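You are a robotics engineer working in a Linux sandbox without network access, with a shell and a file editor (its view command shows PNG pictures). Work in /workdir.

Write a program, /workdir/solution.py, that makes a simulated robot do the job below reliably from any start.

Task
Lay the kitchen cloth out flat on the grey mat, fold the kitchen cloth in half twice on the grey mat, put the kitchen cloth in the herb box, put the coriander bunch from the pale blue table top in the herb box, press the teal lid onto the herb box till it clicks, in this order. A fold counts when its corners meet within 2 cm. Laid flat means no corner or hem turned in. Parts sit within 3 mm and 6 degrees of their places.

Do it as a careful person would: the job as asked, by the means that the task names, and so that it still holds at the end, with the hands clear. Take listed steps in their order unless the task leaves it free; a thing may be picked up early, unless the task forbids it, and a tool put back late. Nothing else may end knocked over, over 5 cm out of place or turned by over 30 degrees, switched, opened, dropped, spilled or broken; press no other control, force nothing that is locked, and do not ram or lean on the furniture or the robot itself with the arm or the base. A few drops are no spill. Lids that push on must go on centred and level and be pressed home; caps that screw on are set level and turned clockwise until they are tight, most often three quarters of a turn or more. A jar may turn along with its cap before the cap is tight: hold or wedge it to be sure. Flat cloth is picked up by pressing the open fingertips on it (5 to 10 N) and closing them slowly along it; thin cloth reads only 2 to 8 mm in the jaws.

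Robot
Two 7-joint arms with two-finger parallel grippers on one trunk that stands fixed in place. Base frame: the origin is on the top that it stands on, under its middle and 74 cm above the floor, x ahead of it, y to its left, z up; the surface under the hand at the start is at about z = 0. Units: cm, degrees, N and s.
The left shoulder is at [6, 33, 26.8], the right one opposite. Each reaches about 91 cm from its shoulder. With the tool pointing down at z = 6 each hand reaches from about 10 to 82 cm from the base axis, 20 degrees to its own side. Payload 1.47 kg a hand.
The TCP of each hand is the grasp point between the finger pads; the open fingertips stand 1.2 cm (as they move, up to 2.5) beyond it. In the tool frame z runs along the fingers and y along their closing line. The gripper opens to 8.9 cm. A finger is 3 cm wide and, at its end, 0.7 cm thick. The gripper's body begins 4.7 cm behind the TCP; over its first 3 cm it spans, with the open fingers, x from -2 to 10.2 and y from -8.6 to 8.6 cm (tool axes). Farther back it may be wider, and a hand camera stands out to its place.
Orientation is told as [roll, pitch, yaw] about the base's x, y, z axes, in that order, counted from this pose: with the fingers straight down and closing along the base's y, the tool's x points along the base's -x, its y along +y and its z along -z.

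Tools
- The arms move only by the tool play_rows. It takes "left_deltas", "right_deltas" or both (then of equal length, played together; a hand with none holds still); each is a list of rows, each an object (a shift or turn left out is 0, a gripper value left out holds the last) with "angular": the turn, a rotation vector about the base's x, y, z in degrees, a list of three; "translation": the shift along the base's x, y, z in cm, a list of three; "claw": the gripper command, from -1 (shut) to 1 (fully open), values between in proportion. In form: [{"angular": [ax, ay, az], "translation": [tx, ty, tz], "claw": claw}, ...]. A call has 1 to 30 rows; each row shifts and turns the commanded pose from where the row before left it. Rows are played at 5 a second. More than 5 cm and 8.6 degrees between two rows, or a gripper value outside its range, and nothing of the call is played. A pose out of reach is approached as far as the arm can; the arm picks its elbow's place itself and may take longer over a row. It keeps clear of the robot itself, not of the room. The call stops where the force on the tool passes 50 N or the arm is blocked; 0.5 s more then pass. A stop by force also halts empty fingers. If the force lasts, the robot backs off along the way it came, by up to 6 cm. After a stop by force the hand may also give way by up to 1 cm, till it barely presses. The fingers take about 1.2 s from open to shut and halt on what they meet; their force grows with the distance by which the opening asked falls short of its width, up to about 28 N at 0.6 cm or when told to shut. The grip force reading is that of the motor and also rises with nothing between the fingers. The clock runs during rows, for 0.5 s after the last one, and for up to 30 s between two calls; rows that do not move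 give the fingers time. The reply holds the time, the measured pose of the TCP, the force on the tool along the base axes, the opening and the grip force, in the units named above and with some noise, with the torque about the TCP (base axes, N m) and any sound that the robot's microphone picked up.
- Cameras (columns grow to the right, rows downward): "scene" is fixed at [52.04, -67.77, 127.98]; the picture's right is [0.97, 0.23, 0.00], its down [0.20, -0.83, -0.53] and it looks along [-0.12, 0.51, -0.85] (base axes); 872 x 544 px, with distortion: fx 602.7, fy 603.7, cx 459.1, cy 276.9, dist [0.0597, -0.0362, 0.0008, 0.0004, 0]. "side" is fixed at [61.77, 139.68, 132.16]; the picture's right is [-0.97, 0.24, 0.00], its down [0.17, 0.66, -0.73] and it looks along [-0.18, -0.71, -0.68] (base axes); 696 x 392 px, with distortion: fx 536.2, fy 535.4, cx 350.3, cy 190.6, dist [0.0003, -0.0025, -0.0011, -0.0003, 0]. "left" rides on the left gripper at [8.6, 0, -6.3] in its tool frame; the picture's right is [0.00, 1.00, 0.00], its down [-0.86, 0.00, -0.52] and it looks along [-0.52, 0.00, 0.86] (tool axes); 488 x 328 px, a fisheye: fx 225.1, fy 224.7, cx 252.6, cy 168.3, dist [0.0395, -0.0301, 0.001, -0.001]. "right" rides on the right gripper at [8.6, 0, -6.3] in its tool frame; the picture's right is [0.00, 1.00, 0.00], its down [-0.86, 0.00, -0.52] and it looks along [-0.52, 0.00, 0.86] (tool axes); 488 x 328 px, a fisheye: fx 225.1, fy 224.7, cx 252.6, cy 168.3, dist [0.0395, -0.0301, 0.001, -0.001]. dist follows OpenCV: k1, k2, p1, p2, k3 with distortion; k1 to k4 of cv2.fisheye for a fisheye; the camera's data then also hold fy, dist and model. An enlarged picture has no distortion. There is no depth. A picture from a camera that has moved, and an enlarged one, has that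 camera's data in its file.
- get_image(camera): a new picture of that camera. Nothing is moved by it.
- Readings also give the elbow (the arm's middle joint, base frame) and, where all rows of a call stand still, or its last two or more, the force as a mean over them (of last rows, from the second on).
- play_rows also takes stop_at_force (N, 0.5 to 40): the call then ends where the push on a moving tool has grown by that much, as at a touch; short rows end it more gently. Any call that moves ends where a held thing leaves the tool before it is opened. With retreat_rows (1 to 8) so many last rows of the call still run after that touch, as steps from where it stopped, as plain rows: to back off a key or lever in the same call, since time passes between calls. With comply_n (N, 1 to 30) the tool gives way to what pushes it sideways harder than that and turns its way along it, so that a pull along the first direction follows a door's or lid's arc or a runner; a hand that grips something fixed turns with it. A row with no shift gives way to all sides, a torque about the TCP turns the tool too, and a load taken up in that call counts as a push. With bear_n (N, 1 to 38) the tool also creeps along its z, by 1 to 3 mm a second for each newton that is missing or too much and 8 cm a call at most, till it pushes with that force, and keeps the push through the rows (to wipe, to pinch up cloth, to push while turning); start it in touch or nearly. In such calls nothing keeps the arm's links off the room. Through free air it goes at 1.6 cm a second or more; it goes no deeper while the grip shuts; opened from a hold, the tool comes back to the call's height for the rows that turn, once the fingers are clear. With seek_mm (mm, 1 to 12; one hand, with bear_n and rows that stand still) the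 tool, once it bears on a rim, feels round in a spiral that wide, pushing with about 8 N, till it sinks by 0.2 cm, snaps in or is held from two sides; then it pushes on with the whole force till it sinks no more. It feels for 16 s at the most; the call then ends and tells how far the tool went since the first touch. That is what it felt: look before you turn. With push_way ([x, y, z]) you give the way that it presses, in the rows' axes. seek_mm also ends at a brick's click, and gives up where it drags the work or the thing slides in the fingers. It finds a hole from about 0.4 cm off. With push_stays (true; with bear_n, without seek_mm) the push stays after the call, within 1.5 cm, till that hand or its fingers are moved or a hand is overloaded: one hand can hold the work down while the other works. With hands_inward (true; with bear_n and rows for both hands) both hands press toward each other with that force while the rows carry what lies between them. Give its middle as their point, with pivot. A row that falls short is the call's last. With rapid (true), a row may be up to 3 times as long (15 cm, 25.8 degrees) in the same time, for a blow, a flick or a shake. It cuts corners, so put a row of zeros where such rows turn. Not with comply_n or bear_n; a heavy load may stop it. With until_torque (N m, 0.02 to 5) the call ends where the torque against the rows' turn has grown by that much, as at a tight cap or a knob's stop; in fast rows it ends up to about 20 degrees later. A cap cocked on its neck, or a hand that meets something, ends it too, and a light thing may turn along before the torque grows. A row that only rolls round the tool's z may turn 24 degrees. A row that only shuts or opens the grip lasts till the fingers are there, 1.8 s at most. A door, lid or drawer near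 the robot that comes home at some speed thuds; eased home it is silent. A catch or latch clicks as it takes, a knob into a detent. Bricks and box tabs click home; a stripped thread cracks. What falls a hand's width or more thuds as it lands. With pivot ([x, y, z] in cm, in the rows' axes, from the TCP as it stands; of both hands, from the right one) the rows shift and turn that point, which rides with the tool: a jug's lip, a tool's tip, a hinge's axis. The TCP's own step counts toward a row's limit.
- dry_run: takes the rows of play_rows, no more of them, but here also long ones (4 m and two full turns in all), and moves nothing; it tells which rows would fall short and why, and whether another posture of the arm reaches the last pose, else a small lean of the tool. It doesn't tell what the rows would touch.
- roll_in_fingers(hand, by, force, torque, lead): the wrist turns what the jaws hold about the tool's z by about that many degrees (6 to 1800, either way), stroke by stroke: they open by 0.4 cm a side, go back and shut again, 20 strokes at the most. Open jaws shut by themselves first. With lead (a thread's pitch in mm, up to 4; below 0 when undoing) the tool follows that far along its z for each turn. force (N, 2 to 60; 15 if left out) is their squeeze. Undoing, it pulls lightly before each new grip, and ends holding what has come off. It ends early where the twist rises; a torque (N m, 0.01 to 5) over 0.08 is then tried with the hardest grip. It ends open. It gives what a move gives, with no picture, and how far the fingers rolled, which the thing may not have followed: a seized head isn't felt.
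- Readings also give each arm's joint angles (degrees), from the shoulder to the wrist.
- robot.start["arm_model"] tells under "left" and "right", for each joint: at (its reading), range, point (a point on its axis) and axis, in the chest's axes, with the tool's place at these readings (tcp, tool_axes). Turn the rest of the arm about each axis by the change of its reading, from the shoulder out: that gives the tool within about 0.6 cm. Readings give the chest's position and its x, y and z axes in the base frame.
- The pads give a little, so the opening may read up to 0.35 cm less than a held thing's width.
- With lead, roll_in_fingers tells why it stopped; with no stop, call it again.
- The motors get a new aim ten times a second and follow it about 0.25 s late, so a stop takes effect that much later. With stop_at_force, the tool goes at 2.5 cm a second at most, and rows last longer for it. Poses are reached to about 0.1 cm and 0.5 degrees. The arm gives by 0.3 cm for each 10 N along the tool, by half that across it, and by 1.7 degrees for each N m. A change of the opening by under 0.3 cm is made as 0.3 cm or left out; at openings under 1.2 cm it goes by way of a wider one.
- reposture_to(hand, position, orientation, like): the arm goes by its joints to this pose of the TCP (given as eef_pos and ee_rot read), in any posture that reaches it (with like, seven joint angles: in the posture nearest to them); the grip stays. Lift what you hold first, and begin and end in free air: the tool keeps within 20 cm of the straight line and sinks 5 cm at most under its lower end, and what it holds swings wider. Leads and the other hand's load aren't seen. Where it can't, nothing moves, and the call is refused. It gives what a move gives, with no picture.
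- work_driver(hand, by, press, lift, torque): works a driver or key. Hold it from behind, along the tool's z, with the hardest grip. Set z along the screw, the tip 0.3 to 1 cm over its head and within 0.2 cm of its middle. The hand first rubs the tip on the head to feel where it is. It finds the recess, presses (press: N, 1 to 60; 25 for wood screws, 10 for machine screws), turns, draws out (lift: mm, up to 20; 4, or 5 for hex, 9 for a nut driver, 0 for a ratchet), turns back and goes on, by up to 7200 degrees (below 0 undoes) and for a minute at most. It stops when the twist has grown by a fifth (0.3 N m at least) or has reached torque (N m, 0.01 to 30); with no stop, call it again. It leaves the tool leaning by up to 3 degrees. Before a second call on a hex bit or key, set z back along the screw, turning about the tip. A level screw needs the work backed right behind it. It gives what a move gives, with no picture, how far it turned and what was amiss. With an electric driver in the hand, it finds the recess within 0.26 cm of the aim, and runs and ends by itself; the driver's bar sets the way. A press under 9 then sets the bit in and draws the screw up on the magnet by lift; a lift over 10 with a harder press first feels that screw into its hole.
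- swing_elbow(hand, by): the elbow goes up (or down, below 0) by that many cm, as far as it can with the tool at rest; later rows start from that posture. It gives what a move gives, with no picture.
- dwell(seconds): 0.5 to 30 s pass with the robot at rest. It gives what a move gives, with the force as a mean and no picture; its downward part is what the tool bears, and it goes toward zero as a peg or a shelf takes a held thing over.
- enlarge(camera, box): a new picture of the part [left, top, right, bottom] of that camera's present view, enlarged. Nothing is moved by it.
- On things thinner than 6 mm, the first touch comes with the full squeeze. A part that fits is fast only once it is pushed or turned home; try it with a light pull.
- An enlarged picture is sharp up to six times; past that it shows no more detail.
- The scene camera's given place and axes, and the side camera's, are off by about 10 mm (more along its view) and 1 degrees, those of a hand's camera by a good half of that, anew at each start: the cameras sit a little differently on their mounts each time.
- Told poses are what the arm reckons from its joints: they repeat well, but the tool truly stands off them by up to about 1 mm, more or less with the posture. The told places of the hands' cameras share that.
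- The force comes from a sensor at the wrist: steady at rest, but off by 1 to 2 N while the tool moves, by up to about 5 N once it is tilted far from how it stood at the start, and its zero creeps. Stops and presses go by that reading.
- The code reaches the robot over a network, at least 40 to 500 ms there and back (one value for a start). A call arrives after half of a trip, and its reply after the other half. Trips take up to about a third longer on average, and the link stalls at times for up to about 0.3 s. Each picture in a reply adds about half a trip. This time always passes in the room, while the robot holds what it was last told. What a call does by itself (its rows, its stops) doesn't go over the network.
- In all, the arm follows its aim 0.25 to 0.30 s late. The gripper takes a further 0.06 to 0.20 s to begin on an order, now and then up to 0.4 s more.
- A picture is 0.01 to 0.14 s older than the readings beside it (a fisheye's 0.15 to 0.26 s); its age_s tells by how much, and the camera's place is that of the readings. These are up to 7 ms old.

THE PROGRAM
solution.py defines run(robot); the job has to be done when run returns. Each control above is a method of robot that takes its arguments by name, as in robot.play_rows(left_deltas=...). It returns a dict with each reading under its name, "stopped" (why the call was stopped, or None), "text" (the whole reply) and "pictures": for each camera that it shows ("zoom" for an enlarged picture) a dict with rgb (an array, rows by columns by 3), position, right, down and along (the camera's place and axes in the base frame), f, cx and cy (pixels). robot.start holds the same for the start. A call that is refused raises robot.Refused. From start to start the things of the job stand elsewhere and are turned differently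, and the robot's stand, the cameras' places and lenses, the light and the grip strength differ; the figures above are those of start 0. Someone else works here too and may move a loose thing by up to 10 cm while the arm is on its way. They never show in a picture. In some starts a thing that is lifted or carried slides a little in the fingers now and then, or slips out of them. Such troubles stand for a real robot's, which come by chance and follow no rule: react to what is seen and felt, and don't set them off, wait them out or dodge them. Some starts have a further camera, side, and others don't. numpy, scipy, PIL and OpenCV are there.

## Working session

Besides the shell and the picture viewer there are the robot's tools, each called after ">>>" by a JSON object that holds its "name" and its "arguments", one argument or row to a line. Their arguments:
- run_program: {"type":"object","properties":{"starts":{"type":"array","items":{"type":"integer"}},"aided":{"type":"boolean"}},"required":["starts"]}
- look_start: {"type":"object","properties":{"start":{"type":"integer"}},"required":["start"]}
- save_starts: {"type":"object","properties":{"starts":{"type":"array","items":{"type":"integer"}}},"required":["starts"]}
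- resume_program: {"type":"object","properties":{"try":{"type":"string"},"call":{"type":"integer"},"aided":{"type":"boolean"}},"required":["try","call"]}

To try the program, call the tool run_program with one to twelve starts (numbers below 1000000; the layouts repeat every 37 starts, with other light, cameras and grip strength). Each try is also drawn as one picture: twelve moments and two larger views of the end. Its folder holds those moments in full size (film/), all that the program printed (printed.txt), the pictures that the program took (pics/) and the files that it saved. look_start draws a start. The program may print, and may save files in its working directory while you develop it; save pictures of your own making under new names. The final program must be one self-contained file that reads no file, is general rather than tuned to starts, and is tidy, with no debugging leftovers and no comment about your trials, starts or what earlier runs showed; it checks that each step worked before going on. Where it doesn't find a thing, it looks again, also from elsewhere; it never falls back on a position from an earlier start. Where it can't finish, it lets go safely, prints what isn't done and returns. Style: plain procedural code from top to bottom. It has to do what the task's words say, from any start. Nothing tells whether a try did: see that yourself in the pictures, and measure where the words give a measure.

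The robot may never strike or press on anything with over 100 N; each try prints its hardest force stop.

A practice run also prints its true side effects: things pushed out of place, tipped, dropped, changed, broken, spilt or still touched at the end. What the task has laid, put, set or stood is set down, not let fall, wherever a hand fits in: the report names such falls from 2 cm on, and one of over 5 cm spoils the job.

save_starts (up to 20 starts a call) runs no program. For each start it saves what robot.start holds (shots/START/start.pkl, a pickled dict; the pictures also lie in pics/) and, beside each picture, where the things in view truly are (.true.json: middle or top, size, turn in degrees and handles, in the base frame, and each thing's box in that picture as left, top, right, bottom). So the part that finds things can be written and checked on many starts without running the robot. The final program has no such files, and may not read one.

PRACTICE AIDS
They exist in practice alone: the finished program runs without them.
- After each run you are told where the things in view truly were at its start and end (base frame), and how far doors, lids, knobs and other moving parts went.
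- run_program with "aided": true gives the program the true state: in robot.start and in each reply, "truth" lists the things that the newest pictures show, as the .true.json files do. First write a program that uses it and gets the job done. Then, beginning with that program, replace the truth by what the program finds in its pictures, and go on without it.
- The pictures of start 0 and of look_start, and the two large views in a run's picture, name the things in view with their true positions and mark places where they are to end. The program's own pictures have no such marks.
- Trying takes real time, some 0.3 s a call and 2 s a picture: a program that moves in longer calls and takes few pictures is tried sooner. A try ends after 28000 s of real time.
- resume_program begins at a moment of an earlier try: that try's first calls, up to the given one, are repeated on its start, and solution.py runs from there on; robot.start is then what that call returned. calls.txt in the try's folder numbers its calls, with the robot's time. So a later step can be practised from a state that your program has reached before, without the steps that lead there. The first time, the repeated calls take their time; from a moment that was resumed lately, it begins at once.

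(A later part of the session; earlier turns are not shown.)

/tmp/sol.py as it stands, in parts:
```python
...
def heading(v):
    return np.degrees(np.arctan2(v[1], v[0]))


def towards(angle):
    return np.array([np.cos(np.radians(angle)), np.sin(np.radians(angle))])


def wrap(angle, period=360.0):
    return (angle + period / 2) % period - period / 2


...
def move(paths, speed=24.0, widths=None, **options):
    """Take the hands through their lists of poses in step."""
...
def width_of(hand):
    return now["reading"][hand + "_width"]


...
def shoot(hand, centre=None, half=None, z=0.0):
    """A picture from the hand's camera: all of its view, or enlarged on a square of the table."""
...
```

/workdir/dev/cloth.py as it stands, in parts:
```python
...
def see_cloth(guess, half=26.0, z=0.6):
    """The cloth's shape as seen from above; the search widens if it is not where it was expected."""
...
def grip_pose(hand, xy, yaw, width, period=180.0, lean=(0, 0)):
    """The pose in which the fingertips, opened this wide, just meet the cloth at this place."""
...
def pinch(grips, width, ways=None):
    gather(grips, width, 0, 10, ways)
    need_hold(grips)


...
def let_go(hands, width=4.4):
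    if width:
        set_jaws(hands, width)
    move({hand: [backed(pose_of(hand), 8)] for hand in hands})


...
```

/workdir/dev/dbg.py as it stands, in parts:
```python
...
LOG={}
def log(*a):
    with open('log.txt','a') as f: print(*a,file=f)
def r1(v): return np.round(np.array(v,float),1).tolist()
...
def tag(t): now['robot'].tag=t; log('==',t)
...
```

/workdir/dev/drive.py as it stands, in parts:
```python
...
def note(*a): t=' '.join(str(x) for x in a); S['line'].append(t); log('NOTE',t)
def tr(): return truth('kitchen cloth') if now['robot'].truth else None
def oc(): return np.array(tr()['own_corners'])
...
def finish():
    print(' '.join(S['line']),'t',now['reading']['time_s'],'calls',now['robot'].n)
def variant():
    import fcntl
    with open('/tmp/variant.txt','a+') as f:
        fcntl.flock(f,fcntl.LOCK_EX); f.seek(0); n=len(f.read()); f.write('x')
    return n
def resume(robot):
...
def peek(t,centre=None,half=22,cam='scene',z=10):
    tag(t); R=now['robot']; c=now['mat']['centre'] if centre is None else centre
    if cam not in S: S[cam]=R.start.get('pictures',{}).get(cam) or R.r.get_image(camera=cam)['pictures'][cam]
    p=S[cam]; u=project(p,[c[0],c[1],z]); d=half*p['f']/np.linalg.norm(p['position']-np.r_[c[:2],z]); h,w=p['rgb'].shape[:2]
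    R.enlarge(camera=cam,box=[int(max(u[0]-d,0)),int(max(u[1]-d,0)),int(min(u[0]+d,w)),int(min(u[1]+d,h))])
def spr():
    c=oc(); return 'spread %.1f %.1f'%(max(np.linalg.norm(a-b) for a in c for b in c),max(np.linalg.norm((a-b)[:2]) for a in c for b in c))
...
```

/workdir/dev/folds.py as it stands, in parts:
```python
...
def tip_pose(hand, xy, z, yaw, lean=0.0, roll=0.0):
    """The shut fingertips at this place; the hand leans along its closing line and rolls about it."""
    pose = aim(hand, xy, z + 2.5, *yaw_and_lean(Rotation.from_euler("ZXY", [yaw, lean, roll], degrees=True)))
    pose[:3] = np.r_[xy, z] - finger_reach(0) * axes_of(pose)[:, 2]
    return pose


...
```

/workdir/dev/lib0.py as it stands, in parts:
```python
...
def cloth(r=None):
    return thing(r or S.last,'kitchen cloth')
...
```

```bash
cd /workdir/dev; for s in 73 74 75 76 77 78 79 81 82; do echo "== $s"; grep -E "CORNERS|HANG" ../runs/182_start$s/log.txt | cut -c1-150; done; cat f2.py
```

```text
== 73
HANG [[-5.2, -14.6, -2.5], [0.6, -9.9, -2.5], [-2.9, 2.5, -2.5], [-15.8, -7.3, -2.5]] [0.27]
HANG [[0.4, 1.7, -31.3], [4.8, 1.5, -20.3], [1.6, -2.5, -5.0], [-1.1, 6.2, -19.6]] [0.27]
HANG [[-3.9, 5.0, -30.8], [3.1, 4.4, -19.2], [0.5, -2.0, -5.5], [-3.9, 5.4, -19.1]] [0.27]
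HANG [[-0.0, 0.5, -3.6], [3.3, 7.0, -16.8], [-0.2, 4.8, -36.5], [-2.8, 1.7, -26.4]] [0.27]
HANG [[-0.1, 0.5, -3.6], [2.1, -0.7, -18.4], [1.0, 7.1, -36.5], [-2.7, 3.2, -26.2]] [0.27]
HANG [[12.5, -13.0, -2.6], [-2.1, -0.5, -2.6], [8.8, 28.6, 1.1], [-1.5, 13.2, -2.1]] [0.37]
HANG [[4.2, -19.1, -19.5], [-1.6, -13.8, -3.5], [-0.0, 15.5, -1.0], [-1.6, 12.3, -17.2]] [0.2, 0.31]
HANG [[3.6, -18.7, -19.8], [-1.6, -14.3, -3.4], [-0.0, 16.0, -0.9], [-1.2, 12.9, -17.1]] [0.2, 0.31]
HANG [[0.4, -17.8, -20.0], [-1.5, -14.8, -3.4], [-0.1, 16.4, -1.1], [-0.7, 13.5, -17.2]] [0.2, 0.31]
HANG [[-1.0, -16.6, -20.1], [-1.7, -15.2, -3.4], [0.0, 16.9, -1.0], [-1.7, 13.2, -17.1]] [0.2, 0.31]
HANG [[8.1, -17.7, -2.5], [-13.2, -14.2, -1.7], [-9.4, 18.0, -2.5], [11.7, 14.8, -2.5]] [0.24, 0.24]
HANG [[-0.2, -15.8, -13.2], [-2.3, -16.6, -12.3], [-2.6, 15.5, -14.4], [-1.5, 16.1, -11.3]] [0.24, 0.24]
CORNERS [[-0.3, -15.9, -0.2], [0.3, -16.4, 0.5], [-2.0, 15.7, -0.2], [1.9, 16.6, -0.2]]
HANG [[-8.8, -2.3, -2.5], [-8.1, -2.7, -1.7], [-11.6, 29.0, -2.6], [-7.9, 30.1, -2.5]] [0.31]
HANG [[-1.4, -4.2, -10.0], [-3.8, -1.9, -9.2], [-0.4, 6.4, -32.2], [0.0, -0.5, -33.4]] [0.31]
HANG [[-3.3, -0.5, -28.8], [-2.3, 2.2, -32.9], [0.8, -2.8, -4.9], [0.0, 0.7, -2.2]] [0.24]
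HANG [[-0.7, -2.3, -9.3], [1.0, -1.9, -8.8], [0.4, -1.8, -28.5], [1.2, -4.8, -28.7]] [0.24]
HANG [[-4.5, -0.9, -24.3], [-2.2, 2.8, -27.4], [-0.8, 1.1, -2.6], [-0.0, -0.8, -0.8]] [0.27]
== 74
HANG [[-6.4, -14.2, -2.1], [1.6, -13.8, -2.8], [-4.1, 1.5, -2.7], [-14.2, -3.8, -2.8]] [0.64]
HANG [[1.6, -4.3, -28.5], [-2.0, -8.2, -18.9], [2.2, 0.7, -4.3], [-2.9, -1.1, -19.0]] [0.37]
HANG [[-0.0, -1.2, 1.4], [4.5, 3.1, -19.4], [5.5, 10.1, -35.7], [-9.1, 7.2, -25.4]] [0.23]
HANG [[7.4, -27.2, 3.9], [-7.5, -11.9, -1.9], [12.1, 12.3, -2.9], [-1.6, 0.3, -2.7]] [1.15]
HANG [[0.0, -12.8, 1.9], [-2.7, -12.1, -21.9], [-1.2, 18.5, -21.0], [-0.9, 13.5, -4.1]] [1.15, 0.23]
HANG [[-0.1, -13.3, 1.9], [-3.1, -12.2, -21.9], [-1.1, 18.7, -21.3], [-0.9, 14.0, -4.2]] [1.15, 0.23]
HANG [[-0.1, -13.7, 2.0], [-3.1, -12.6, -21.8], [-2.0, 18.6, -21.3], [-0.9, 14.4, -4.2]] [1.15, 0.23]
HANG [[0.0, -14.2, 1.8], [-2.5, -12.8, -22.1], [-2.4, 18.8, -21.3], [-1.1, 14.8, -4.1]] [1.15, 0.23]
HANG [[0.0, -14.6, 1.8], [-2.4, -12.8, -22.1], [-2.6, 18.7, -21.4], [-1.2, 15.2, -4.1]] [1.15, 0.23]
HANG [[-0.1, -14.9, 1.8], [-1.5, -13.0, -22.2], [-1.9, 18.8, -21.5], [-1.2, 15.3, -3.9]] [1.15, 0.23]
HANG [[-10.6, -16.9, -2.2], [11.2, -16.1, -2.5], [10.3, 16.7, -2.4], [-11.2, 15.3, -2.2]] [0.23, 0.23]
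HANG [[-2.9, -16.6, -12.9], [-2.4, -16.2, -13.3], [-2.4, 16.5, -13.2], [-3.0, 15.7, -12.4]] [0.23, 0.23]
CORNERS [[-0.1, -16.3, 0.0], [-0.0, -16.1, -0.2], [-0.0, 16.6, 0.1], [0.2, 15.7, 0.1]]
HANG [[-6.1, -12.6, -2.4], [-5.9, -13.2, -3.0], [-5.4, 13.2, -2.8], [-5.2, 12.0, -2.8]] [0.39]
HANG [[-5.8, -3.3, -15.2], [-4.7, -2.4, -16.5], [-4.3, 0.2, -17.0], [-4.4, 0.6, -15.1]] [0.37]
CORNERS [[-0.6, 0.2, 0.4], [0.4, -0.7, 0.6], [0.5, -0.8, -0.5], [-0.2, 1.2, -0.6]]
HANG [[-6.8, -8.2, -1.4], [-5.7, -9.7, -1.6], [-5.7, -9.8, -2.7], [-6.2, -7.9, -2.9]] [0.85]
HANG [[-7.3, -2.9, -9.7], [-6.1, -2.4, -11.2], [-6.8, 1.0, -11.6], [-6.5, 1.3, -10.5]] [0.71]
HANG [[6.9, 4.7, -9.4], [6.1, 3.6, -11.2], [6.6, 2.0, -11.9], [6.3, 1.5, -11.0]] [0.69]
CORNERS [[0.9, -0.6, 1.0], [-0.3, 0.5, 0.4], [-0.3, 0.6, -0.5], [-0.2, -0.6, -0.8]]
== 75
HANG [[-7.1, -14.2, -2.6], [3.9, -9.7, -2.5], [-2.9, 1.1, -2.3], [-11.6, -9.1, -2.6]] [0.84]
HANG [[-1.2, 0.6, -30.6], [-3.0, -1.0, -18.2], [1.5, 0.2, -3.4], [-2.4, -3.4, -19.1]] [0.48]
HANG [[-0.0, -1.2, -0.9], [-0.5, -2.0, -18.2], [-2.1, 7.4, -34.8], [-0.5, -3.8, -25.4]] [0.15]
HANG [[9.1, -27.6, 2.1], [-3.4, -12.3, -2.4], [14.0, 12.3, -1.5], [-1.5, 0.4, -2.7]] [1.2]
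HANG [[0.0, -14.2, 0.2], [-0.9, -13.6, -19.2], [-3.3, 17.0, -21.2], [-0.4, 13.7, -4.2]] [1.17, 0.15]
HANG [[-0.0, -14.6, 0.1], [-0.6, -13.7, -19.3], [-2.4, 17.3, -21.4], [-0.4, 14.2, -4.2]] [1.17, 0.15]
HANG [[-0.0, -15.1, 0.1], [-0.5, -13.9, -19.4], [-2.6, 17.2, -21.4], [-0.6, 14.6, -4.2]] [1.17, 0.15]
HANG [[-0.0, -15.6, 0.1], [-1.5, -14.0, -19.4], [-0.6, 17.5, -21.6], [-0.6, 15.0, -4.2]] [1.17, 0.15]
HANG [[0.0, -15.9, 0.1], [-1.3, -14.1, -19.4], [-0.3, 17.5, -21.6], [-0.8, 15.4, -4.2]] [1.17, 0.15]
HANG [[-16.6, -17.7, -2.0], [0.6, -11.2, -2.5], [1.9, 10.8, -2.5], [-17.6, 12.5, -2.5]] [0.39, 0.33]
HANG [[-3.5, -17.9, -17.9], [0.9, -10.5, -4.2], [1.5, 10.4, -4.3], [-1.7, 13.2, -21.0]] [0.36, 0.27]
HANG [[-4.3, -18.0, -18.0], [0.9, -10.9, -4.2], [1.4, 10.7, -4.3], [-2.4, 13.3, -21.1]] [0.36, 0.27]
HANG [[-4.6, -18.5, -18.1], [0.8, -11.3, -4.2], [1.6, 10.9, -4.5], [-1.8, 12.7, -22.0]] [0.36, 0.33]
HANG [[-10.2, -16.8, -2.1], [11.5, -16.1, -2.1], [10.6, 16.7, -2.4], [-11.3, 15.8, -2.4]] [0.24, 0.24]
HANG [[-3.2, -16.4, -12.9], [-1.0, -16.3, -13.6], [-1.7, 16.2, -13.5], [-2.5, 16.1, -12.6]] [0.24, 0.24]
CORNERS [[0.1, -16.3, 0.3], [-0.1, -16.4, -0.1], [-0.1, 16.4, -0.2], [0.0, 16.2, 0.2]]
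HANG [[-6.5, -12.5, -2.9], [-6.7, -12.7, -3.3], [-6.0, 12.4, -3.4], [-5.9, 12.2, -3.0]] [0.36]
HANG [[-7.1, -1.3, -14.8], [-7.0, -0.6, -15.5], [-5.9, 0.3, -15.5], [-5.8, 0.8, -15.1]] [0.36]
CORNERS [[-0.7, 0.0, 0.3], [-0.8, -0.3, -0.1], [0.8, -0.2, -0.1], [0.6, 0.5, -0.1]]
HANG [[-4.9, -11.6, -2.8], [-4.4, -12.5, -2.8], [-2.8, -12.7, -2.8], [-2.8, -12.1, -2.8]] [0.75]
HANG [[-4.0, -0.1, -10.7], [3.7, -4.7, -23.7], [-1.7, 1.5, -27.7], [-2.2, -3.3, -18.3]] [0.24]
HANG [[-0.2, -3.7, -16.9], [-0.1, -0.4, -2.2], [-2.1, -0.7, -10.2], [-1.0, 0.2, -10.6]] [0.33]
HANG [[1.0, -0.2, -7.4], [-0.5, -8.2, -17.8], [3.2, -2.8, -22.6], [-0.4, -0.7, -10.0]] [0.24]
HANG [[1.2, 3.7, -34.2], [-2.0, 0.4, -25.8], [-0.0, -1.1, -2.3], [-4.5, 6.3, -15.3]] [0.24]
HANG [[7.3, 11.4, -1.5], [-1.5, 0.8, -2.7], [7.0, -28.8, 1.0], [3.0, -6.5, -0.3]] [1.11]
HANG [[-1.9, 17.8, -21.3], [-0.7, 13.5, -4.7], [-0.0, -15.0, -1.0], [3.3, 6.5, -8.3]] [1.08, 0.24]
HANG [[-0.1, 17.2, -21.4], [-0.6, 13.9, -4.7], [-0.0, -15.4, -1.1], [3.9, -14.5, -18.8]] [1.08, 0.24]
HANG [[-0.1, 17.1, -21.5], [-0.7, 14.4, -4.7], [-0.0, -15.9, -1.0], [3.7, -14.5, -18.8]] [1.08, 0.24]
HANG [[0.2, 17.1, -21.6], [-0.8, 14.8, -4.7], [-0.0, -16.3, -1.0], [3.3, -14.8, -18.9]] [1.08, 0.24]
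HANG [[0.3, 17.0, -21.6], [-0.6, 14.9, -4.7], [-0.1, -16.7, -1.0], [2.2, -15.0, -19.2]] [1.08, 0.24]
== 76
HANG [[-7.0, -13.2, -2.5], [1.7, -9.9, -2.5], [-3.8, 2.6, -2.3], [-16.6, -8.8, -2.5]] [0.77]
HANG [[-1.5, 3.7, -30.7], [-1.5, 2.1, -18.8], [1.0, 0.1, -4.8], [-9.8, 0.7, -18.5]] [0.4]
HANG [[0.0, 0.2, -2.8], [2.3, -1.1, -22.8], [3.3, 5.4, -34.9], [6.5, 2.9, -27.1]] [0.19]
HANG [[-0.0, 0.3, -2.7], [-2.6, 1.0, -22.7], [6.5, 6.4, -34.4], [-2.1, 8.7, -26.1]] [0.19]
HANG [[12.1, -13.9, -2.6], [-2.4, -0.1, -2.6], [10.1, 25.4, 1.8], [-4.7, 10.2, -2.5]] [1.15]
HANG [[-2.4, -17.0, -21.4], [-1.3, -13.6, -4.1], [0.1, 13.9, -0.2], [-0.4, 11.7, -21.8]] [0.29, 1.12]
HANG [[-2.7, -16.8, -21.5], [-1.3, -14.2, -4.0], [0.0, 14.4, -0.2], [-0.6, 12.4, -21.8]] [0.29, 1.12]
HANG [[1.0, -17.1, -21.7], [-1.3, -14.8, -3.9], [0.1, 14.8, -0.2], [-0.3, 12.9, -21.6]] [0.32, 1.12]
HANG [[0.4, -16.9, -21.7], [-1.2, -14.9, -4.0], [0.1, 15.2, -0.2], [1.3, 14.4, -21.4]] [0.32, 1.12]
HANG [[10.5, -16.7, -2.5], [-11.4, -15.6, -2.0], [-9.4, 16.5, -0.9], [11.2, 16.1, -2.5]] [0.24, 0.24]
HANG [[-0.5, -16.3, -13.4], [-3.7, -15.8, -12.8], [-4.1, 16.3, -11.7], [-1.7, 16.3, -13.5]] [0.24, 0.24]
CORNERS [[-0.4, -16.4, -0.6], [-0.4, -16.0, 0.1], [1.0, 16.2, 1.1], [-0.4, 16.2, -0.5]]
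HANG [[-5.8, -13.2, -3.4], [-5.8, -12.4, -2.7], [-5.0, 12.6, -1.8], [-6.2, 13.0, -3.3]] [0.32]
HANG [[-4.8, -0.9, -17.0], [-5.3, -2.2, -15.0], [-4.5, 1.4, -15.4], [-5.5, -0.5, -16.5]] [0.32]
CORNERS [[0.6, -0.9, 0.0], [-0.1, 0.5, 0.7], [-0.5, 0.7, -0.4], [0.0, -0.3, -0.3]]
HANG [[-5.0, -10.3, -2.4], [-5.1, -8.9, -1.7], [-6.1, -8.9, -2.8], [-5.6, -9.8, -2.7]] [0.77]
HANG [[-6.0, -2.7, -11.6], [-6.0, -3.4, -9.8], [-6.5, -0.6, -11.2], [-6.3, -2.6, -11.6]] [0.77]
HANG [[6.4, 0.3, -11.8], [7.3, 1.0, -9.6], [6.6, -1.1, -11.5], [7.0, -0.3, -11.8]] [0.67]
CORNERS [[-0.2, 0.8, 0.0], [-0.2, -0.9, 0.7], [0.3, -0.2, -0.4], [0.2, 0.3, -0.3]]
== 77
HANG [[-4.7, -14.0, -2.6], [2.6, -10.0, -2.4], [-0.9, 3.6, -2.2], [-14.6, -8.5, -2.6]] [1.19]
HANG [[-2.2, 5.3, -28.2], [2.1, -3.1, -20.4], [1.0, -2.5, -6.0], [-1.6, 8.6, -18.6]] [0.82]
HANG [[-0.1, 0.2, -2.8], [4.2, 1.8, -14.5], [-2.7, 3.9, -35.6], [0.4, -6.4, -24.9]] [0.27]
HANG [[-0.1, 0.3, -2.8], [2.9, 3.1, -14.8], [-1.8, 4.8, -35.2], [-2.1, 0.9, -26.3]] [0.27]
HANG [[-0.3, -8.6, -33.2], [0.5, 3.6, -25.3], [0.0, 0.9, -2.2], [8.1, 2.5, -14.7]] [0.17]
HANG [[-0.0, -1.8, -0.3], [2.2, -0.6, -19.2], [4.7, 6.8, -33.7], [-5.0, 6.4, -23.4]] [0.17]
HANG [[13.4, -12.7, -1.9], [-2.1, -0.8, -2.5], [9.7, 27.3, 2.6], [-3.6, 12.8, -2.0]] [0.37]
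HANG [[-0.6, -17.0, -21.4], [-1.7, -13.9, -3.3], [0.0, 14.2, 0.5], [-4.6, 12.3, -18.3]] [0.17, 0.31]
HANG [[-1.3, -16.6, -21.4], [-1.7, -14.4, -3.3], [-0.1, 14.7, 0.5], [-4.4, 12.5, -18.3]] [0.17, 0.31]
HANG [[-1.3, -16.6, -21.4], [-1.7, -14.8, -3.2], [-0.1, 15.1, 0.5], [-3.4, 12.3, -18.6]] [0.17, 0.31]
HANG [[-1.3, -16.5, -21.5], [-1.8, -15.2, -3.2], [0.0, 15.5, 0.6], [-2.5, 12.2, -18.6]] [0.17, 0.31]
HANG [[-0.7, -16.5, -21.5], [-1.7, -15.7, -3.1], [-0.0, 16.0, 0.6], [-0.9, 12.5, -18.6]] [0.17, 0.31]
HANG [[-0.0, -16.5, -21.5], [-1.4, -15.7, -3.4], [-0.0, 16.4, 0.5], [-0.9, 12.4, -18.6]] [0.17, 0.31]
HANG [[2.2, -11.6, -2.6], [-19.1, -15.8, -2.1], [-18.8, 15.6, -2.6], [0.3, 12.0, -2.6]] [0.31, 1.05]
HANG [[1.0, -11.6, -4.1], [-2.1, -15.4, -20.4], [-1.1, 16.3, -20.4], [0.8, 11.4, -4.2]] [0.27, 0.27]
HANG [[0.8, -12.0, -4.4], [-1.6, -15.3, -20.7], [-0.6, 16.4, -20.5], [0.8, 11.9, -4.3]] [0.27, 0.27]
HANG [[0.8, -12.5, -4.3], [-2.1, -15.8, -20.7], [0.6, 15.7, -20.8], [0.8, 12.2, -4.3]] [0.31, 0.27]
HANG [[10.9, -16.7, -2.3], [-10.9, -15.9, -2.0], [-10.7, 16.8, -2.2], [11.1, 16.0, -2.5]] [0.24, 0.24]
HANG [[-1.6, -16.3, -13.5], [-3.5, -15.8, -12.7], [-2.9, 16.8, -12.7], [-2.2, 16.1, -13.4]] [0.24, 0.24]
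CORNERS [[-0.1, -16.5, -0.3], [0.0, -16.0, 0.4], [0.2, 16.5, 0.2], [-0.1, 16.0, -0.3]]
HANG [[-5.3, -13.6, -3.4], [-5.3, -12.6, -2.8], [-5.8, 12.5, -2.7], [-6.0, 12.2, -3.4]] [0.37]
HANG [[-4.2, -1.9, -17.4], [-5.0, -2.9, -15.3], [-6.9, 0.1, -14.7], [-6.8, -1.1, -14.8]] [0.31]
CORNERS [[1.4, -1.8, -0.4], [0.6, -0.1, 0.8], [-1.1, 1.0, -0.4], [-1.0, 0.9, 0.1]]
HANG [[-6.9, -3.8, -2.8], [-8.4, -2.6, -2.0], [-10.6, -1.5, -2.8], [-10.3, -1.6, -2.6]] [0.82]
== 78
HANG [[-12.6, -12.1, -2.7], [-4.2, -15.2, -2.7], [-0.2, 0.1, -1.4], [-12.0, 6.8, -2.6]] [0.75]
HANG [[3.1, 2.0, -35.0], [-2.9, -5.2, -30.3], [0.1, -0.8, -1.1], [3.4, -8.4, -13.4]] [0.35]
HANG [[-0.0, -1.2, -0.9], [2.3, 1.2, -19.9], [3.4, 5.9, -35.3], [-4.9, -0.5, -24.5]] [0.2]
HANG [[5.3, -28.8, 2.1], [-7.7, -9.5, -1.8], [8.8, 11.7, -2.9], [-1.8, 0.5, -2.6]] [1.13]
HANG [[0.0, -14.2, 0.0], [-0.6, -11.2, -23.2], [0.3, 19.2, -20.5], [-1.0, 13.2, -4.4]] [1.07, 0.2]
HANG [[-0.1, -14.7, 0.2], [-1.0, -11.4, -23.2], [0.3, 19.2, -20.5], [-1.1, 13.6, -4.3]] [1.07, 0.2]
HANG [[-0.0, -15.0, 0.2], [-0.8, -11.5, -23.1], [0.4, 19.3, -20.7], [-1.0, 14.1, -4.4]] [1.07, 0.2]
HANG [[0.0, -15.5, 0.1], [-1.0, -11.5, -23.1], [0.4, 19.4, -20.8], [-1.1, 14.5, -4.3]] [1.07, 0.2]
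HANG [[-0.0, -16.0, 0.2], [-1.2, -11.6, -23.2], [0.6, 19.2, -21.0], [-1.1, 15.1, -4.3]] [1.07, 0.2]
HANG [[-0.0, -16.5, 0.1], [-1.8, -11.6, -23.1], [-0.3, 19.2, -21.0], [-1.2, 15.4, -4.3]] [1.07, 0.2]
HANG [[-0.1, -16.7, 0.1], [-1.3, -11.5, -23.1], [0.1, 19.0, -21.3], [-0.8, 15.4, -4.3]] [1.07, 0.2]
HANG [[-9.9, -17.1, -2.5], [11.5, -15.7, -2.5], [9.9, 16.6, -1.5], [-11.3, 15.2, -2.1]] [0.23, 0.32]
HANG [[-2.6, -16.6, -12.8], [-2.1, -15.7, -13.4], [-1.0, 16.2, -12.8], [-2.9, 15.5, -12.5]] [0.23, 0.23]
CORNERS [[-0.0, -16.3, -0.1], [-0.0, -15.7, -0.2], [-0.0, 16.4, -0.4], [0.1, 15.5, 0.7]]
HANG [[-5.7, -12.9, -2.9], [-5.4, -13.3, -3.0], [-5.4, 13.4, -3.3], [-5.3, 12.6, -2.1]] [0.81]
HANG [[-6.3, -12.6, -3.1], [-5.9, -13.1, -3.1], [-6.2, 12.9, -3.4], [-6.0, 12.2, -2.2]] [0.93]
HANG [[-5.6, -12.5, -3.0], [-5.1, -13.1, -3.0], [-5.4, 13.2, -3.3], [-5.2, 12.5, -2.1]] [0.93]
HANG [[-4.9, -2.2, -14.9], [2.0, 0.4, -18.0], [-0.2, 7.9, -18.5], [-6.1, 0.5, -15.5]] [0.93]
CORNERS [[-4.2, 1.8, -0.0], [8.6, -4.6, 0.6], [1.0, 1.3, -0.2], [-5.3, 1.5, -0.2]]
HANG [[-2.6, -11.6, -2.4], [10.8, -18.8, -1.5], [3.2, -13.6, -2.6], [-3.6, -11.4, -2.6]] [0.35]
HANG [[-3.0, 2.0, -9.5], [3.7, -9.0, -22.6], [-1.6, -3.1, -26.2], [-0.5, -0.2, -14.2]] [0.35]
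HANG [[-1.5, -0.4, -17.4], [-0.7, -0.9, -0.3], [5.2, 6.4, -26.9], [3.1, -2.9, -33.7]] [0.23]
HANG [[-4.5, 2.3, -16.2], [-0.1, -1.1, -0.5], [2.2, 5.5, -26.5], [0.4, -3.5, -33.5]] [0.23]
== 79
HANG [[-4.6, -15.3, -2.5], [1.9, -11.4, -2.0], [-2.0, 2.6, -1.4], [-11.5, -5.0, -2.2]] [0.32]
HANG [[-1.7, -1.0, -28.8], [2.2, -5.6, -14.7], [2.1, -2.5, -4.2], [-3.2, 6.5, -18.5]] [0.28]
HANG [[-0.0, -1.3, -1.4], [5.8, 3.5, -16.4], [0.2, 9.2, -34.1], [3.3, 1.6, -27.1]] [0.2]
HANG [[9.5, -27.8, 1.8], [-2.8, -13.1, -1.8], [14.7, 12.2, -2.5], [-1.9, 0.5, -2.7]] [1.2]
HANG [[-0.0, -14.6, -0.2], [-0.8, -13.2, -18.6], [-2.0, 17.0, -21.4], [-0.9, 14.2, -4.0]] [1.16, 0.2]
HANG [[0.0, -15.1, -0.2], [-1.0, -13.4, -18.8], [-1.8, 16.9, -21.5], [-1.0, 14.7, -4.1]] [1.16, 0.2]
HANG [[0.0, -15.5, -0.2], [-1.2, -13.5, -18.8], [-1.3, 17.0, -21.6], [-1.2, 15.0, -4.0]] [1.16, 0.2]
HANG [[-0.0, -16.0, -0.2], [-1.1, -13.6, -18.7], [-0.7, 16.6, -21.7], [-1.1, 15.3, -4.0]] [1.16, 0.2]
HANG [[-0.1, -16.3, -0.2], [-1.0, -14.1, -18.7], [-1.5, 16.3, -21.6], [-1.1, 15.2, -4.1]] [1.16, 0.2]
HANG [[-20.0, -15.6, -2.6], [-0.3, -10.9, -2.6], [2.6, 10.7, -2.6], [-18.0, 12.5, -2.2]] [1.04, 0.32]
HANG [[-6.1, -18.7, -18.0], [0.4, -10.1, -4.9], [0.9, 10.9, -4.1], [-1.8, 11.9, -21.8]] [1.04, 0.24]
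HANG [[-6.3, -18.7, -18.3], [0.4, -10.5, -5.0], [1.1, 11.3, -4.2], [-3.8, 12.0, -21.8]] [1.04, 0.24]
HANG [[-5.8, -18.9, -18.4], [0.5, -11.0, -4.9], [1.2, 11.8, -4.0], [-2.6, 12.0, -21.9]] [1.04, 0.24]
HANG [[-5.9, -18.9, -18.6], [0.4, -11.5, -5.0], [0.8, 12.1, -4.3], [-3.1, 11.9, -21.9]] [1.04, 0.24]
HANG [[-9.8, -17.1, -2.2], [11.4, -14.9, -2.5], [10.1, 17.2, -2.5], [-11.6, 15.3, -1.9]] [0.24, 0.24]
HANG [[-3.6, -16.6, -12.7], [-2.3, -15.3, -12.9], [-1.6, 16.5, -13.4], [-3.4, 15.8, -12.5]] [0.24, 0.24]
CORNERS [[-0.3, -16.2, 0.7], [0.8, -15.5, 0.1], [-0.3, 16.2, -0.8], [-0.1, 15.4, -0.1]]
HANG [[-6.2, -11.8, -2.1], [-5.1, -11.2, -2.6], [-5.5, 13.3, -3.4], [-5.4, 12.3, -2.8]] [0.41]
HANG [[-6.4, -2.5, -14.8], [-5.5, -1.8, -14.6], [-3.7, -0.2, -17.2], [-4.2, 1.0, -15.4]] [0.36]
CORNERS [[-1.0, 0.4, 0.8], [-0.2, 0.8, 0.4], [1.2, -1.7, -0.6], [-0.1, 0.6, -0.6]]
HANG [[-10.5, -12.8, -1.1], [-9.7, -12.5, -1.5], [-8.2, -15.4, -2.7], [-9.7, -13.2, -2.7]] [0.8]
HANG [[-0.3, 7.1, -16.2], [-1.4, 3.9, -17.2], [0.5, -3.4, -19.2], [1.1, -8.1, -17.9]] [0.36]
HANG [[-4.6, 3.6, -28.8], [2.9, 7.1, -37.9], [1.0, -0.7, -22.8], [0.0, 0.9, 0.2]] [0.24]
HANG [[-3.6, -1.9, -28.9], [1.5, 8.0, -38.3], [4.3, 1.0, -21.3], [-0.0, 0.9, 0.2]] [0.24]
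HANG [[-2.1, -2.3, -17.7], [0.0, 0.7, -2.9], [-0.2, -1.1, -27.3], [3.1, -5.2, -34.2]] [0.28]
== 81
HANG [[1.0, -16.3, -2.5], [7.8, -15.0, -2.5], [8.0, 1.4, -2.4], [-0.6, -3.4, -2.3]] [0.35]
HANG [[1.7, -2.0, -20.0], [1.7, 2.5, -28.6], [-3.9, 1.5, -15.7], [2.6, -0.5, -3.5]] [0.35]
HANG [[4.2, -3.2, -16.0], [-0.5, -1.8, 0.9], [1.4, -2.4, -27.3], [-0.9, 4.3, -35.3]] [0.1]
HANG [[-0.7, -3.0, -17.4], [-0.0, -1.8, 0.9], [-3.6, 4.8, -26.0], [5.7, 5.7, -33.3]] [0.1]
HANG [[-2.0, -0.4, -2.6], [12.4, -11.6, -1.6], [-7.4, 13.3, -2.6], [9.4, 26.1, 4.3]] [0.56]
HANG [[0.4, -14.0, -4.2], [-0.0, -13.8, -21.3], [-5.2, 11.8, -19.5], [0.3, 13.2, 2.3]] [0.21, 0.24]
HANG [[0.2, -14.5, -4.2], [0.1, -14.7, -21.3], [-4.7, 13.1, -19.5], [0.5, 13.6, 2.3]] [0.21, 0.24]
HANG [[0.2, -15.0, -4.3], [0.3, -15.2, -21.5], [-4.5, 13.5, -19.5], [0.4, 14.0, 2.4]] [0.21, 0.24]
HANG [[0.1, -15.4, -4.2], [0.4, -15.4, -21.5], [-3.9, 13.8, -19.6], [0.4, 14.5, 2.3]] [0.21, 0.24]
HANG [[0.0, -15.9, -4.2], [0.2, -16.0, -21.6], [-1.7, 14.8, -19.9], [0.4, 14.9, 2.3]] [0.21, 0.24]
HANG [[-1.0, -10.0, -2.7], [18.2, -14.6, -2.6], [10.5, 13.8, -2.4], [-1.6, 11.6, -2.4]] [0.28, 0.32]
HANG [[-1.1, -10.2, -3.7], [4.2, -12.1, -21.8], [2.1, 17.1, -16.6], [-0.6, 11.2, -4.3]] [0.28, 0.28]
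HANG [[-1.1, -10.7, -3.8], [4.2, -12.2, -22.0], [1.3, 17.9, -16.4], [-0.6, 11.4, -4.3]] [0.28, 0.28]
HANG [[-1.2, -11.2, -3.7], [3.1, -11.9, -22.0], [0.2, 18.3, -16.4], [-0.6, 11.8, -4.3]] [0.28, 0.28]
HANG [[-21.3, -14.4, -2.3], [0.2, -11.4, -2.5], [1.9, 11.2, -2.5], [-15.5, 12.5, -2.4]] [0.53, 0.28]
HANG [[-1.7, -16.5, -19.6], [0.6, -10.9, -4.3], [0.9, 11.0, -4.1], [-3.4, 13.8, -21.1]] [0.28, 0.28]
HANG [[-1.7, -16.6, -19.7], [0.6, -11.3, -4.3], [0.9, 11.4, -4.1], [-3.5, 13.7, -21.1]] [0.28, 0.28]
HANG [[-1.9, -17.2, -19.7], [0.7, -11.9, -4.3], [1.0, 11.9, -4.1], [-3.0, 13.2, -21.5]] [0.32, 0.28]
HANG [[-10.8, -16.2, -2.2], [11.1, -16.0, -2.5], [11.2, 16.6, -2.3], [-9.9, 14.6, -0.5]] [0.24, 0.24]
HANG [[-3.1, -16.1, -12.8], [-1.7, -15.8, -13.5], [-1.6, 16.5, -13.5], [-3.9, 15.1, -12.0]] [0.24, 0.24]
CORNERS [[-0.2, -15.8, -0.1], [-0.3, -15.8, -0.5], [-0.3, 16.7, -0.6], [0.6, 14.9, 1.4]]
HANG [[-6.0, -12.3, -2.8], [-6.0, -13.3, -3.4], [-5.5, 13.5, -3.4], [-4.4, 11.3, -1.2]] [0.35]
HANG [[-5.9, -2.9, -14.8], [-4.9, -2.5, -16.7], [-5.3, -1.2, -16.7], [-4.1, 1.3, -14.1]] [0.32]
CORNERS [[-1.2, -0.1, 0.6], [-0.3, -1.7, 0.0], [-0.6, -1.3, -0.3], [2.0, 3.1, -0.3]]
HANG [[-8.5, -2.6, -2.4], [-7.9, -3.0, -2.6], [-8.4, -2.7, -2.8], [-7.0, 2.2, -2.8]] [0.35]
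HANG [[-3.6, -2.3, -8.8], [-1.3, -4.1, -10.4], [0.2, 4.0, -32.2], [3.0, 2.2, -29.8]] [0.35]
HANG [[0.3, 8.8, -32.1], [1.1, 9.2, -29.8], [-1.2, -3.2, -10.3], [3.6, -1.2, -7.2]] [0.28]
== 82
HANG [[-5.7, -9.0, -3.2], [3.2, -5.2, -3.2], [-3.5, 2.9, -2.1], [-15.6, -6.9, -3.2]] [0.97]
HANG [[-3.7, -0.2, -19.0], [-0.3, -3.6, -10.2], [2.9, -2.6, -4.9], [-1.6, 8.8, -17.8]] [0.47]
HANG [[-5.9, -4.6, -11.8], [-4.6, 3.1, -25.6], [-3.1, 6.3, -25.2], [-3.1, -1.5, -10.1]] [0.32]
HANG [[-2.5, -2.2, -21.4], [-1.1, -0.7, -3.8], [0.0, 1.1, -1.3], [1.9, 1.5, -18.6]] [0.36]
HANG [[-4.9, 1.7, -11.0], [0.2, 6.0, -20.9], [2.2, 9.4, -20.8], [-2.7, 2.9, -7.8]] [0.36]
HANG [[-0.2, -3.0, -21.4], [-1.2, -0.8, -3.8], [-0.1, 1.3, -0.9], [-1.1, 3.9, -17.4]] [0.4]
HANG [[-7.7, -2.1, -2.4], [-12.4, 3.3, -2.2], [-16.3, 3.1, -2.4], [-3.3, 0.9, -2.4]] [0.61]
HANG [[-4.4, -1.9, -13.4], [-0.6, 8.8, -22.8], [-3.1, 8.4, -22.4], [-0.1, -0.8, -11.3]] [0.61]
HANG [[2.4, -2.6, -19.5], [-0.9, 1.3, -3.5], [3.2, -1.8, -29.6], [-3.9, 8.0, -37.2]] [0.22]
HANG [[0.8, -10.1, -2.6], [8.7, -27.8, -1.5], [-1.6, 0.9, -2.7], [15.2, 11.5, -1.1]] [1.19]
HANG [[-0.6, -13.2, -22.2], [-1.1, -13.8, -3.5], [-1.6, 14.1, -3.8], [-2.7, 17.3, -20.9]] [1.15, 0.22]
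HANG [[-0.5, -13.4, -22.4], [-1.1, -14.3, -3.6], [-1.6, 14.6, -3.8], [-1.7, 17.5, -21.1]] [1.15, 0.22]
HANG [[-0.0, -13.5, -22.3], [-1.0, -14.8, -3.4], [-1.5, 15.0, -3.9], [-1.3, 17.6, -21.3]] [1.15, 0.22]
HANG [[-0.1, -13.6, -22.4], [-1.0, -15.3, -3.5], [-1.6, 15.5, -3.8], [-1.1, 17.8, -21.5]] [1.15, 0.22]
HANG [[0.3, -13.6, -22.4], [-1.0, -15.7, -3.5], [-1.5, 16.1, -3.8], [-0.7, 18.1, -21.5]] [1.15, 0.22]
HANG [[1.4, -13.3, -22.3], [-1.1, -16.0, -3.5], [-1.7, 16.2, -3.8], [-0.9, 18.1, -21.6]] [1.15, 0.22]
HANG [[1.9, -13.3, -22.2], [-1.1, -16.1, -3.5], [-1.9, 16.4, -3.5], [-0.8, 18.2, -21.7]] [1.15, 0.22]
HANG [[10.6, -16.4, -2.2], [-10.7, -16.4, -1.8], [-11.0, 16.1, -2.2], [10.7, 16.1, -2.3]] [0.72, 0.68]
HANG [[1.1, -16.1, -13.3], [-3.0, -16.3, -12.8], [-2.7, 16.1, -12.8], [0.2, 16.0, -13.5]] [0.25, 0.25]
CORNERS [[-0.1, -16.3, -0.3], [0.2, -16.2, 0.4], [0.1, 16.2, 0.2], [-0.2, 16.4, -0.3]]
HANG [[-5.7, -12.8, -3.4], [-5.5, -12.8, -2.7], [-5.9, 12.8, -2.8], [-6.2, 12.9, -3.4]] [1.15]
import sys,glob,re,cv2,numpy as np
ims=[]
for d in sorted(sum([glob.glob(f'/workdir/runs/{q}_start*') for q in sys.argv[1].split('+')],[])):
    L=open(d+'/log.txt').read().split('\n')
    for i,l in enumerate(L):
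        if l.startswith('NOTE Q@'):
            k=max(j for j in range(i) if L[j].startswith('NOTE STRIP')); blk=L[k:i]
            print(d.split('start')[-1],l[5:34],L[k+1][8:].replace(' ',''))
            C=[np.array(eval(x[x.index('[['):x.index(']]')+2])) for x in blk if x.strip().startswith('cloth [[')]
            tops=[x.split('top')[-1] for x in blk if x.strip().startswith('cloth [[')]
            for j in (3,7,9): print('    moved',np.round((C[j]-C[0])[:,1],1),'x',np.round((C[j]-C[0])[:,0],1),'top',tops[j])
            print('    z0',C[0][:,2],'top0',tops[0],[x[5:].replace(' ','') for x in blk if x.startswith('HANG')][-1]); print('    end',L[i+1][8:].replace(' ',''))
            ns=[int(x.split()[1]) for x in L[:i] if x.startswith('SEEN')][-2:]
            ims.append(np.vstack([cv2.resize(cv2.imread(d+'/shape%02d.png'%n),(300,300),interpolation=cv2.INTER_AREA) for n in ns]))
cv2.imwrite('/tmp/m.png',np.hstack(ims))
```

```bash
cd /workdir/dev; python3 f2.py 182 | cut -c1-200 | tail -60
```

```text
74 Q@118 True spread 2.3 2.1 [17 [[-0.1,-16.3,0.0],[-0.0,-16.1,-0.2],[-0.0,16.6,0.1],[0.2,15.7,0.1]]
    moved [ 1.2  1.1 -1.2 -1.2] x [-0.1 -0.2  0.   0. ] top 2.6
    moved [ 3.5  3.3 -3.1 -3.1] x [-0.1 -0.1  0.3  0.3] top 4.2
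    moved [ 3.4  3.2 -3.1 -3.1] x [-0.1 -0.1  0.3  0.3] top 4.4
    z0 [1.  0.8 1.1 1.1] top0 1.2 [[-5.8,-3.3,-15.2],[-4.7,-2.4,-16.5],[-4.3,0.2,-17.0],[-4.4,0.6,-15.1]][0.37]
    end [[-0.6,0.2,0.4],[0.4,-0.7,0.6],[0.5,-0.8,-0.5],[-0.2,1.2,-0.6]]
75 Q@133 False spread 1.6 1.6 [1 [[0.1,-16.3,0.3],[-0.1,-16.4,-0.1],[-0.1,16.4,-0.2],[0.0,16.2,0.2]]
    moved [ 1.7  1.6 -1.3 -1.3] x [-0.6 -0.7 -0.2 -0.2] top 3.6
    moved [ 3.8  3.7 -3.6 -3.6] x [-0.4 -0.4  0.2  0.1] top 4.1
    moved [ 3.7  3.7 -3.6 -3.6] x [-0.4 -0.4  0.1  0.1] top 4.3
    z0 [0.9 0.5 0.4 0.8] top0 1.3 [[-7.1,-1.3,-14.8],[-7.0,-0.6,-15.5],[-5.9,0.3,-15.5],[-5.8,0.8,-15.1]][0.36]
    end [[-0.7,0.0,0.3],[-0.8,-0.3,-0.1],[0.8,-0.2,-0.1],[0.6,0.5,-0.1]]
76 Q@163 True spread 2.0 1.9 [17 [[-0.4,-16.4,-0.6],[-0.4,-16.0,0.1],[1.0,16.2,1.1],[-0.4,16.2,-0.5]]
    moved [ 1.1  1.2 -1.4 -1.3] x [0.3 0.3 0.  0. ] top 2.9
    moved [ 3.2  3.3 -3.6 -3.3] x [0.6 0.6 0.1 0.2] top 4.0
    moved [ 3.2  3.2 -3.5 -3.3] x [0.6 0.6 0.  0.2] top 4.1
    z0 [0.4 1.1 2.1 0.5] top0 2.1 [[-4.8,-0.9,-17.0],[-5.3,-2.2,-15.0],[-4.5,1.4,-15.4],[-5.5,-0.5,-16.5]][0.32]
    end [[0.6,-0.9,0.0],[-0.1,0.5,0.7],[-0.5,0.7,-0.4],[0.0,-0.3,-0.3]]
77 Q@217 False spread 3.8 3.8 [1 [[-0.1,-16.5,-0.3],[0.0,-16.0,0.4],[0.2,16.5,0.2],[-0.1,16.0,-0.3]]
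    moved [ 0.9  1.  -1.3 -1.2] x [0.4 0.4 0.1 0.2] top 3.3
    moved [ 2.8  2.9 -3.5 -3.3] x [0.9 0.9 0.4 0.5] top 4.2
    moved [ 2.8  2.9 -3.4 -3.3] x [0.9 0.9 0.4 0.5] top 4.3
    z0 [0.4 1.1 0.9 0.4] top0 1.3 [[-4.2,-1.9,-17.4],[-5.0,-2.9,-15.3],[-6.9,0.1,-14.7],[-6.8,-1.1,-14.8]][0.31]
    end [[1.4,-1.8,-0.4],[0.6,-0.1,0.8],[-1.1,1.0,-0.4],[-1.0,0.9,0.1]]
78 Q@153 False spread 15.2 15.2  [[-0.0,-16.3,-0.1],[-0.0,-15.7,-0.2],[-0.0,16.4,-0.4],[0.1,15.5,0.7]]
    moved [ 1.3  0.7 -1.  -1. ] x [0.3 0.3 0.3 0.2] top 2.2
    moved [ 3.3  2.5 -3.  -3. ] x [0.6 0.7 0.7 0.6] top 4.3
    moved [ 3.3  2.5 -2.9 -2.9] x [0.5 0.6 0.7 0.7] top 4.2
    z0 [0.7 0.6 0.4 1.5] top0 1.5 [[-4.9,-2.2,-14.9],[2.0,0.4,-18.0],[-0.2,7.9,-18.5],[-6.1,0.5,-15.5]][0.93]
    end [[-4.2,1.8,-0.0],[8.6,-4.6,0.6],[1.0,1.3,-0.2],[-5.3,1.5,-0.2]]
79 Q@142 False spread 3.4 3.0 [1 [[-0.3,-16.2,0.7],[0.8,-15.5,0.1],[-0.3,16.2,-0.8],[-0.1,15.4,-0.1]]
    moved [ 1.3  1.2 -1.2 -1.2] x [0.  0.  0.1 0.1] top 3.4
    moved [ 3.3  3.3 -3.2 -3.2] x [0.1 0.  0.6 0.6] top 4.3
    moved [ 3.5  3.4 -3.2 -3.2] x [0.1 0.1 0.6 0.6] top 4.5
    z0 [2.  1.4 0.5 1.2] top0 2.0 [[-6.4,-2.5,-14.8],[-5.5,-1.8,-14.6],[-3.7,-0.2,-17.2],[-4.2,1.0,-15.4]][0.36]
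    end [[-1.0,0.4,0.8],[-0.2,0.8,0.4],[1.2,-1.7,-0.6],[-0.1,0.6,-0.6]]
81 Q@174 False spread 5.3 5.3 [1 [[-0.2,-15.8,-0.1],[-0.3,-15.8,-0.5],[-0.3,16.7,-0.6],[0.6,14.9,1.4]]
    moved [ 1.   0.6 -0.9 -1.1] x [0.2 0.2 0.4 0.5] top 2.5
    moved [ 3.   2.6 -3.  -3.2] x [0.4 0.3 0.9 0.9] top 4.1
    moved [ 3.   2.6 -2.9 -3.1] x [0.3 0.3 0.9 0.9] top 4.3
    z0 [0.9 0.5 0.4 2.4] top0 2.4 [[-5.9,-2.9,-14.8],[-4.9,-2.5,-16.7],[-5.3,-1.2,-16.7],[-4.1,1.3,-14.1]][0.32]
    end [[-1.2,-0.1,0.6],[-0.3,-1.7,0.0],[-0.6,-1.3,-0.3],[2.0,3.1,-0.3]]
```

View /tmp/m.png

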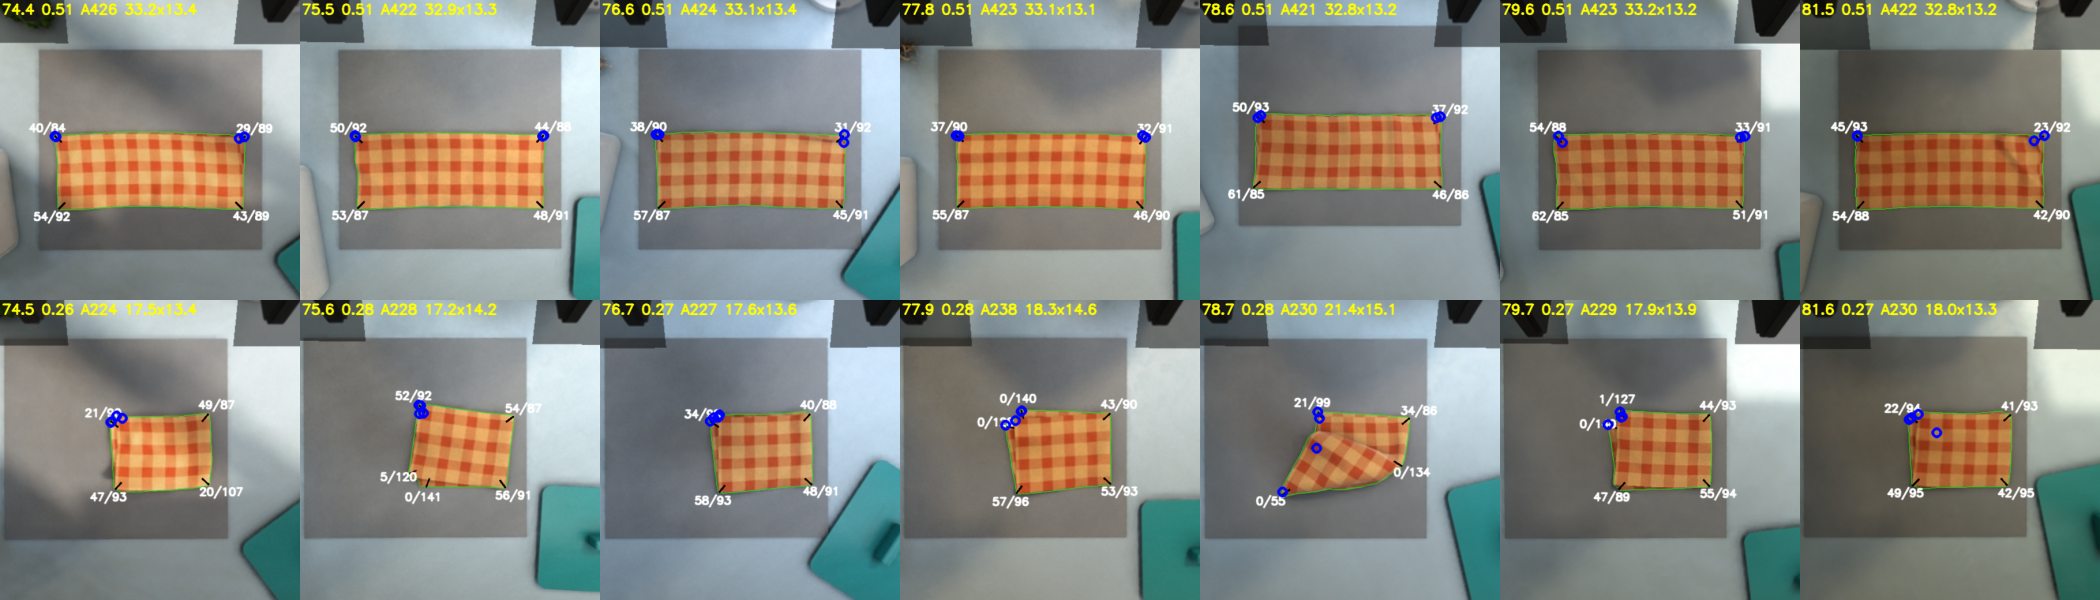

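```bash
cd /workdir/dev; ls -t *.py | head -60 | tr '\n' ' '; cat > e_over.py <<'E'
import sys; sys.path.insert(0,'/workdir/dev')
from drive import *
H='left'
def fold(box,bite,wide,tilt,lean,off):
    way=towards(90+wrap(box['angle']-90,180)); yaw=heading(way)-270; c0=oc()
    mid=box['centre']+off*towards(yaw); half=16.25
    place=mid-(half-bite)*way
    cloth.pinch({H:grip_pose(H,place,yaw,wide,360,lean=tilt*way)},wide,{H:way})
    near=np.argsort(c0[:,1])[:2]
    note('w',width_of(H),r1(oc()[near]-np.r_[place,0]),tr()['top_z']); tag('p'); shoot(H,place,8,1)
    end=half-bite-1.0
    path=[(-12,4,0),(-7,9,0),(0,11,lean*0.5),(7,8.5,lean),(end-1,3.5,lean),(end,1.6,lean)]
    move({H:[tip_pose(H,mid+r*way,z,yaw,l) for r,z,l in path]},speed=12)
    note('w',width_of(H),r1(oc()-np.r_[mid,0])); peek('set',mid+8*way,14,z=1)
    cloth.let_go([H],3.5); note(spr(),r1(oc()-np.r_[mid,0])); tag('q'); cloth.see_cloth(mid+6*way,16)
V=[(3.2,4.5,0,40,0),(3.2,4.5,4,40,0)]
def run(robot):
    m=resume(robot); LOG['cap']=50; v=V[variant()%len(V)]; note(v)
    try:
        c=oc()[:,:2]; e=c[c[:,1]>m[1]].mean(0)-c[c[:,1]<m[1]].mean(0); a=heading(e)
        fold({'centre':c.mean(0)+5.9*towards(a-90),'angle':a},*v)
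    except Cap: note('CAP')
    except Exception as e: note('EXC',repr(e)[:90]); log(traceback.format_exc())
    finish()
E
cp e_over.py ../solution.py; rm -f /tmp/variant.txt
```

```text
folds.py full.py e_fold.py e_open.py cloth.py folds_v3.py cloth_v8.py f1.py f2.py things.py things_v2.py folds_v2.py cloth_v7.py q.py undef.py main.py core.py sight.py things_v1.py moved.py e_stow.py cloth_v6.py fold2log.py drive.py apex.py e_tuck.py build.py pick.py vtest.py tb.py dbg.py batch.py folds_v1.py cloth_v5.py tipshow.py tipeval.py cloth_v4.py notip.py quad.py cloth_v3.py hang.py feas.py cloth_v2.py tri2.py tri.py x1.py tipsdbg.py old_core.py old_cloth.py x0.py zoomc.py ls.py air0.py study.py shapes.py show.py last.py exp.py kin.py lib0.py 
```

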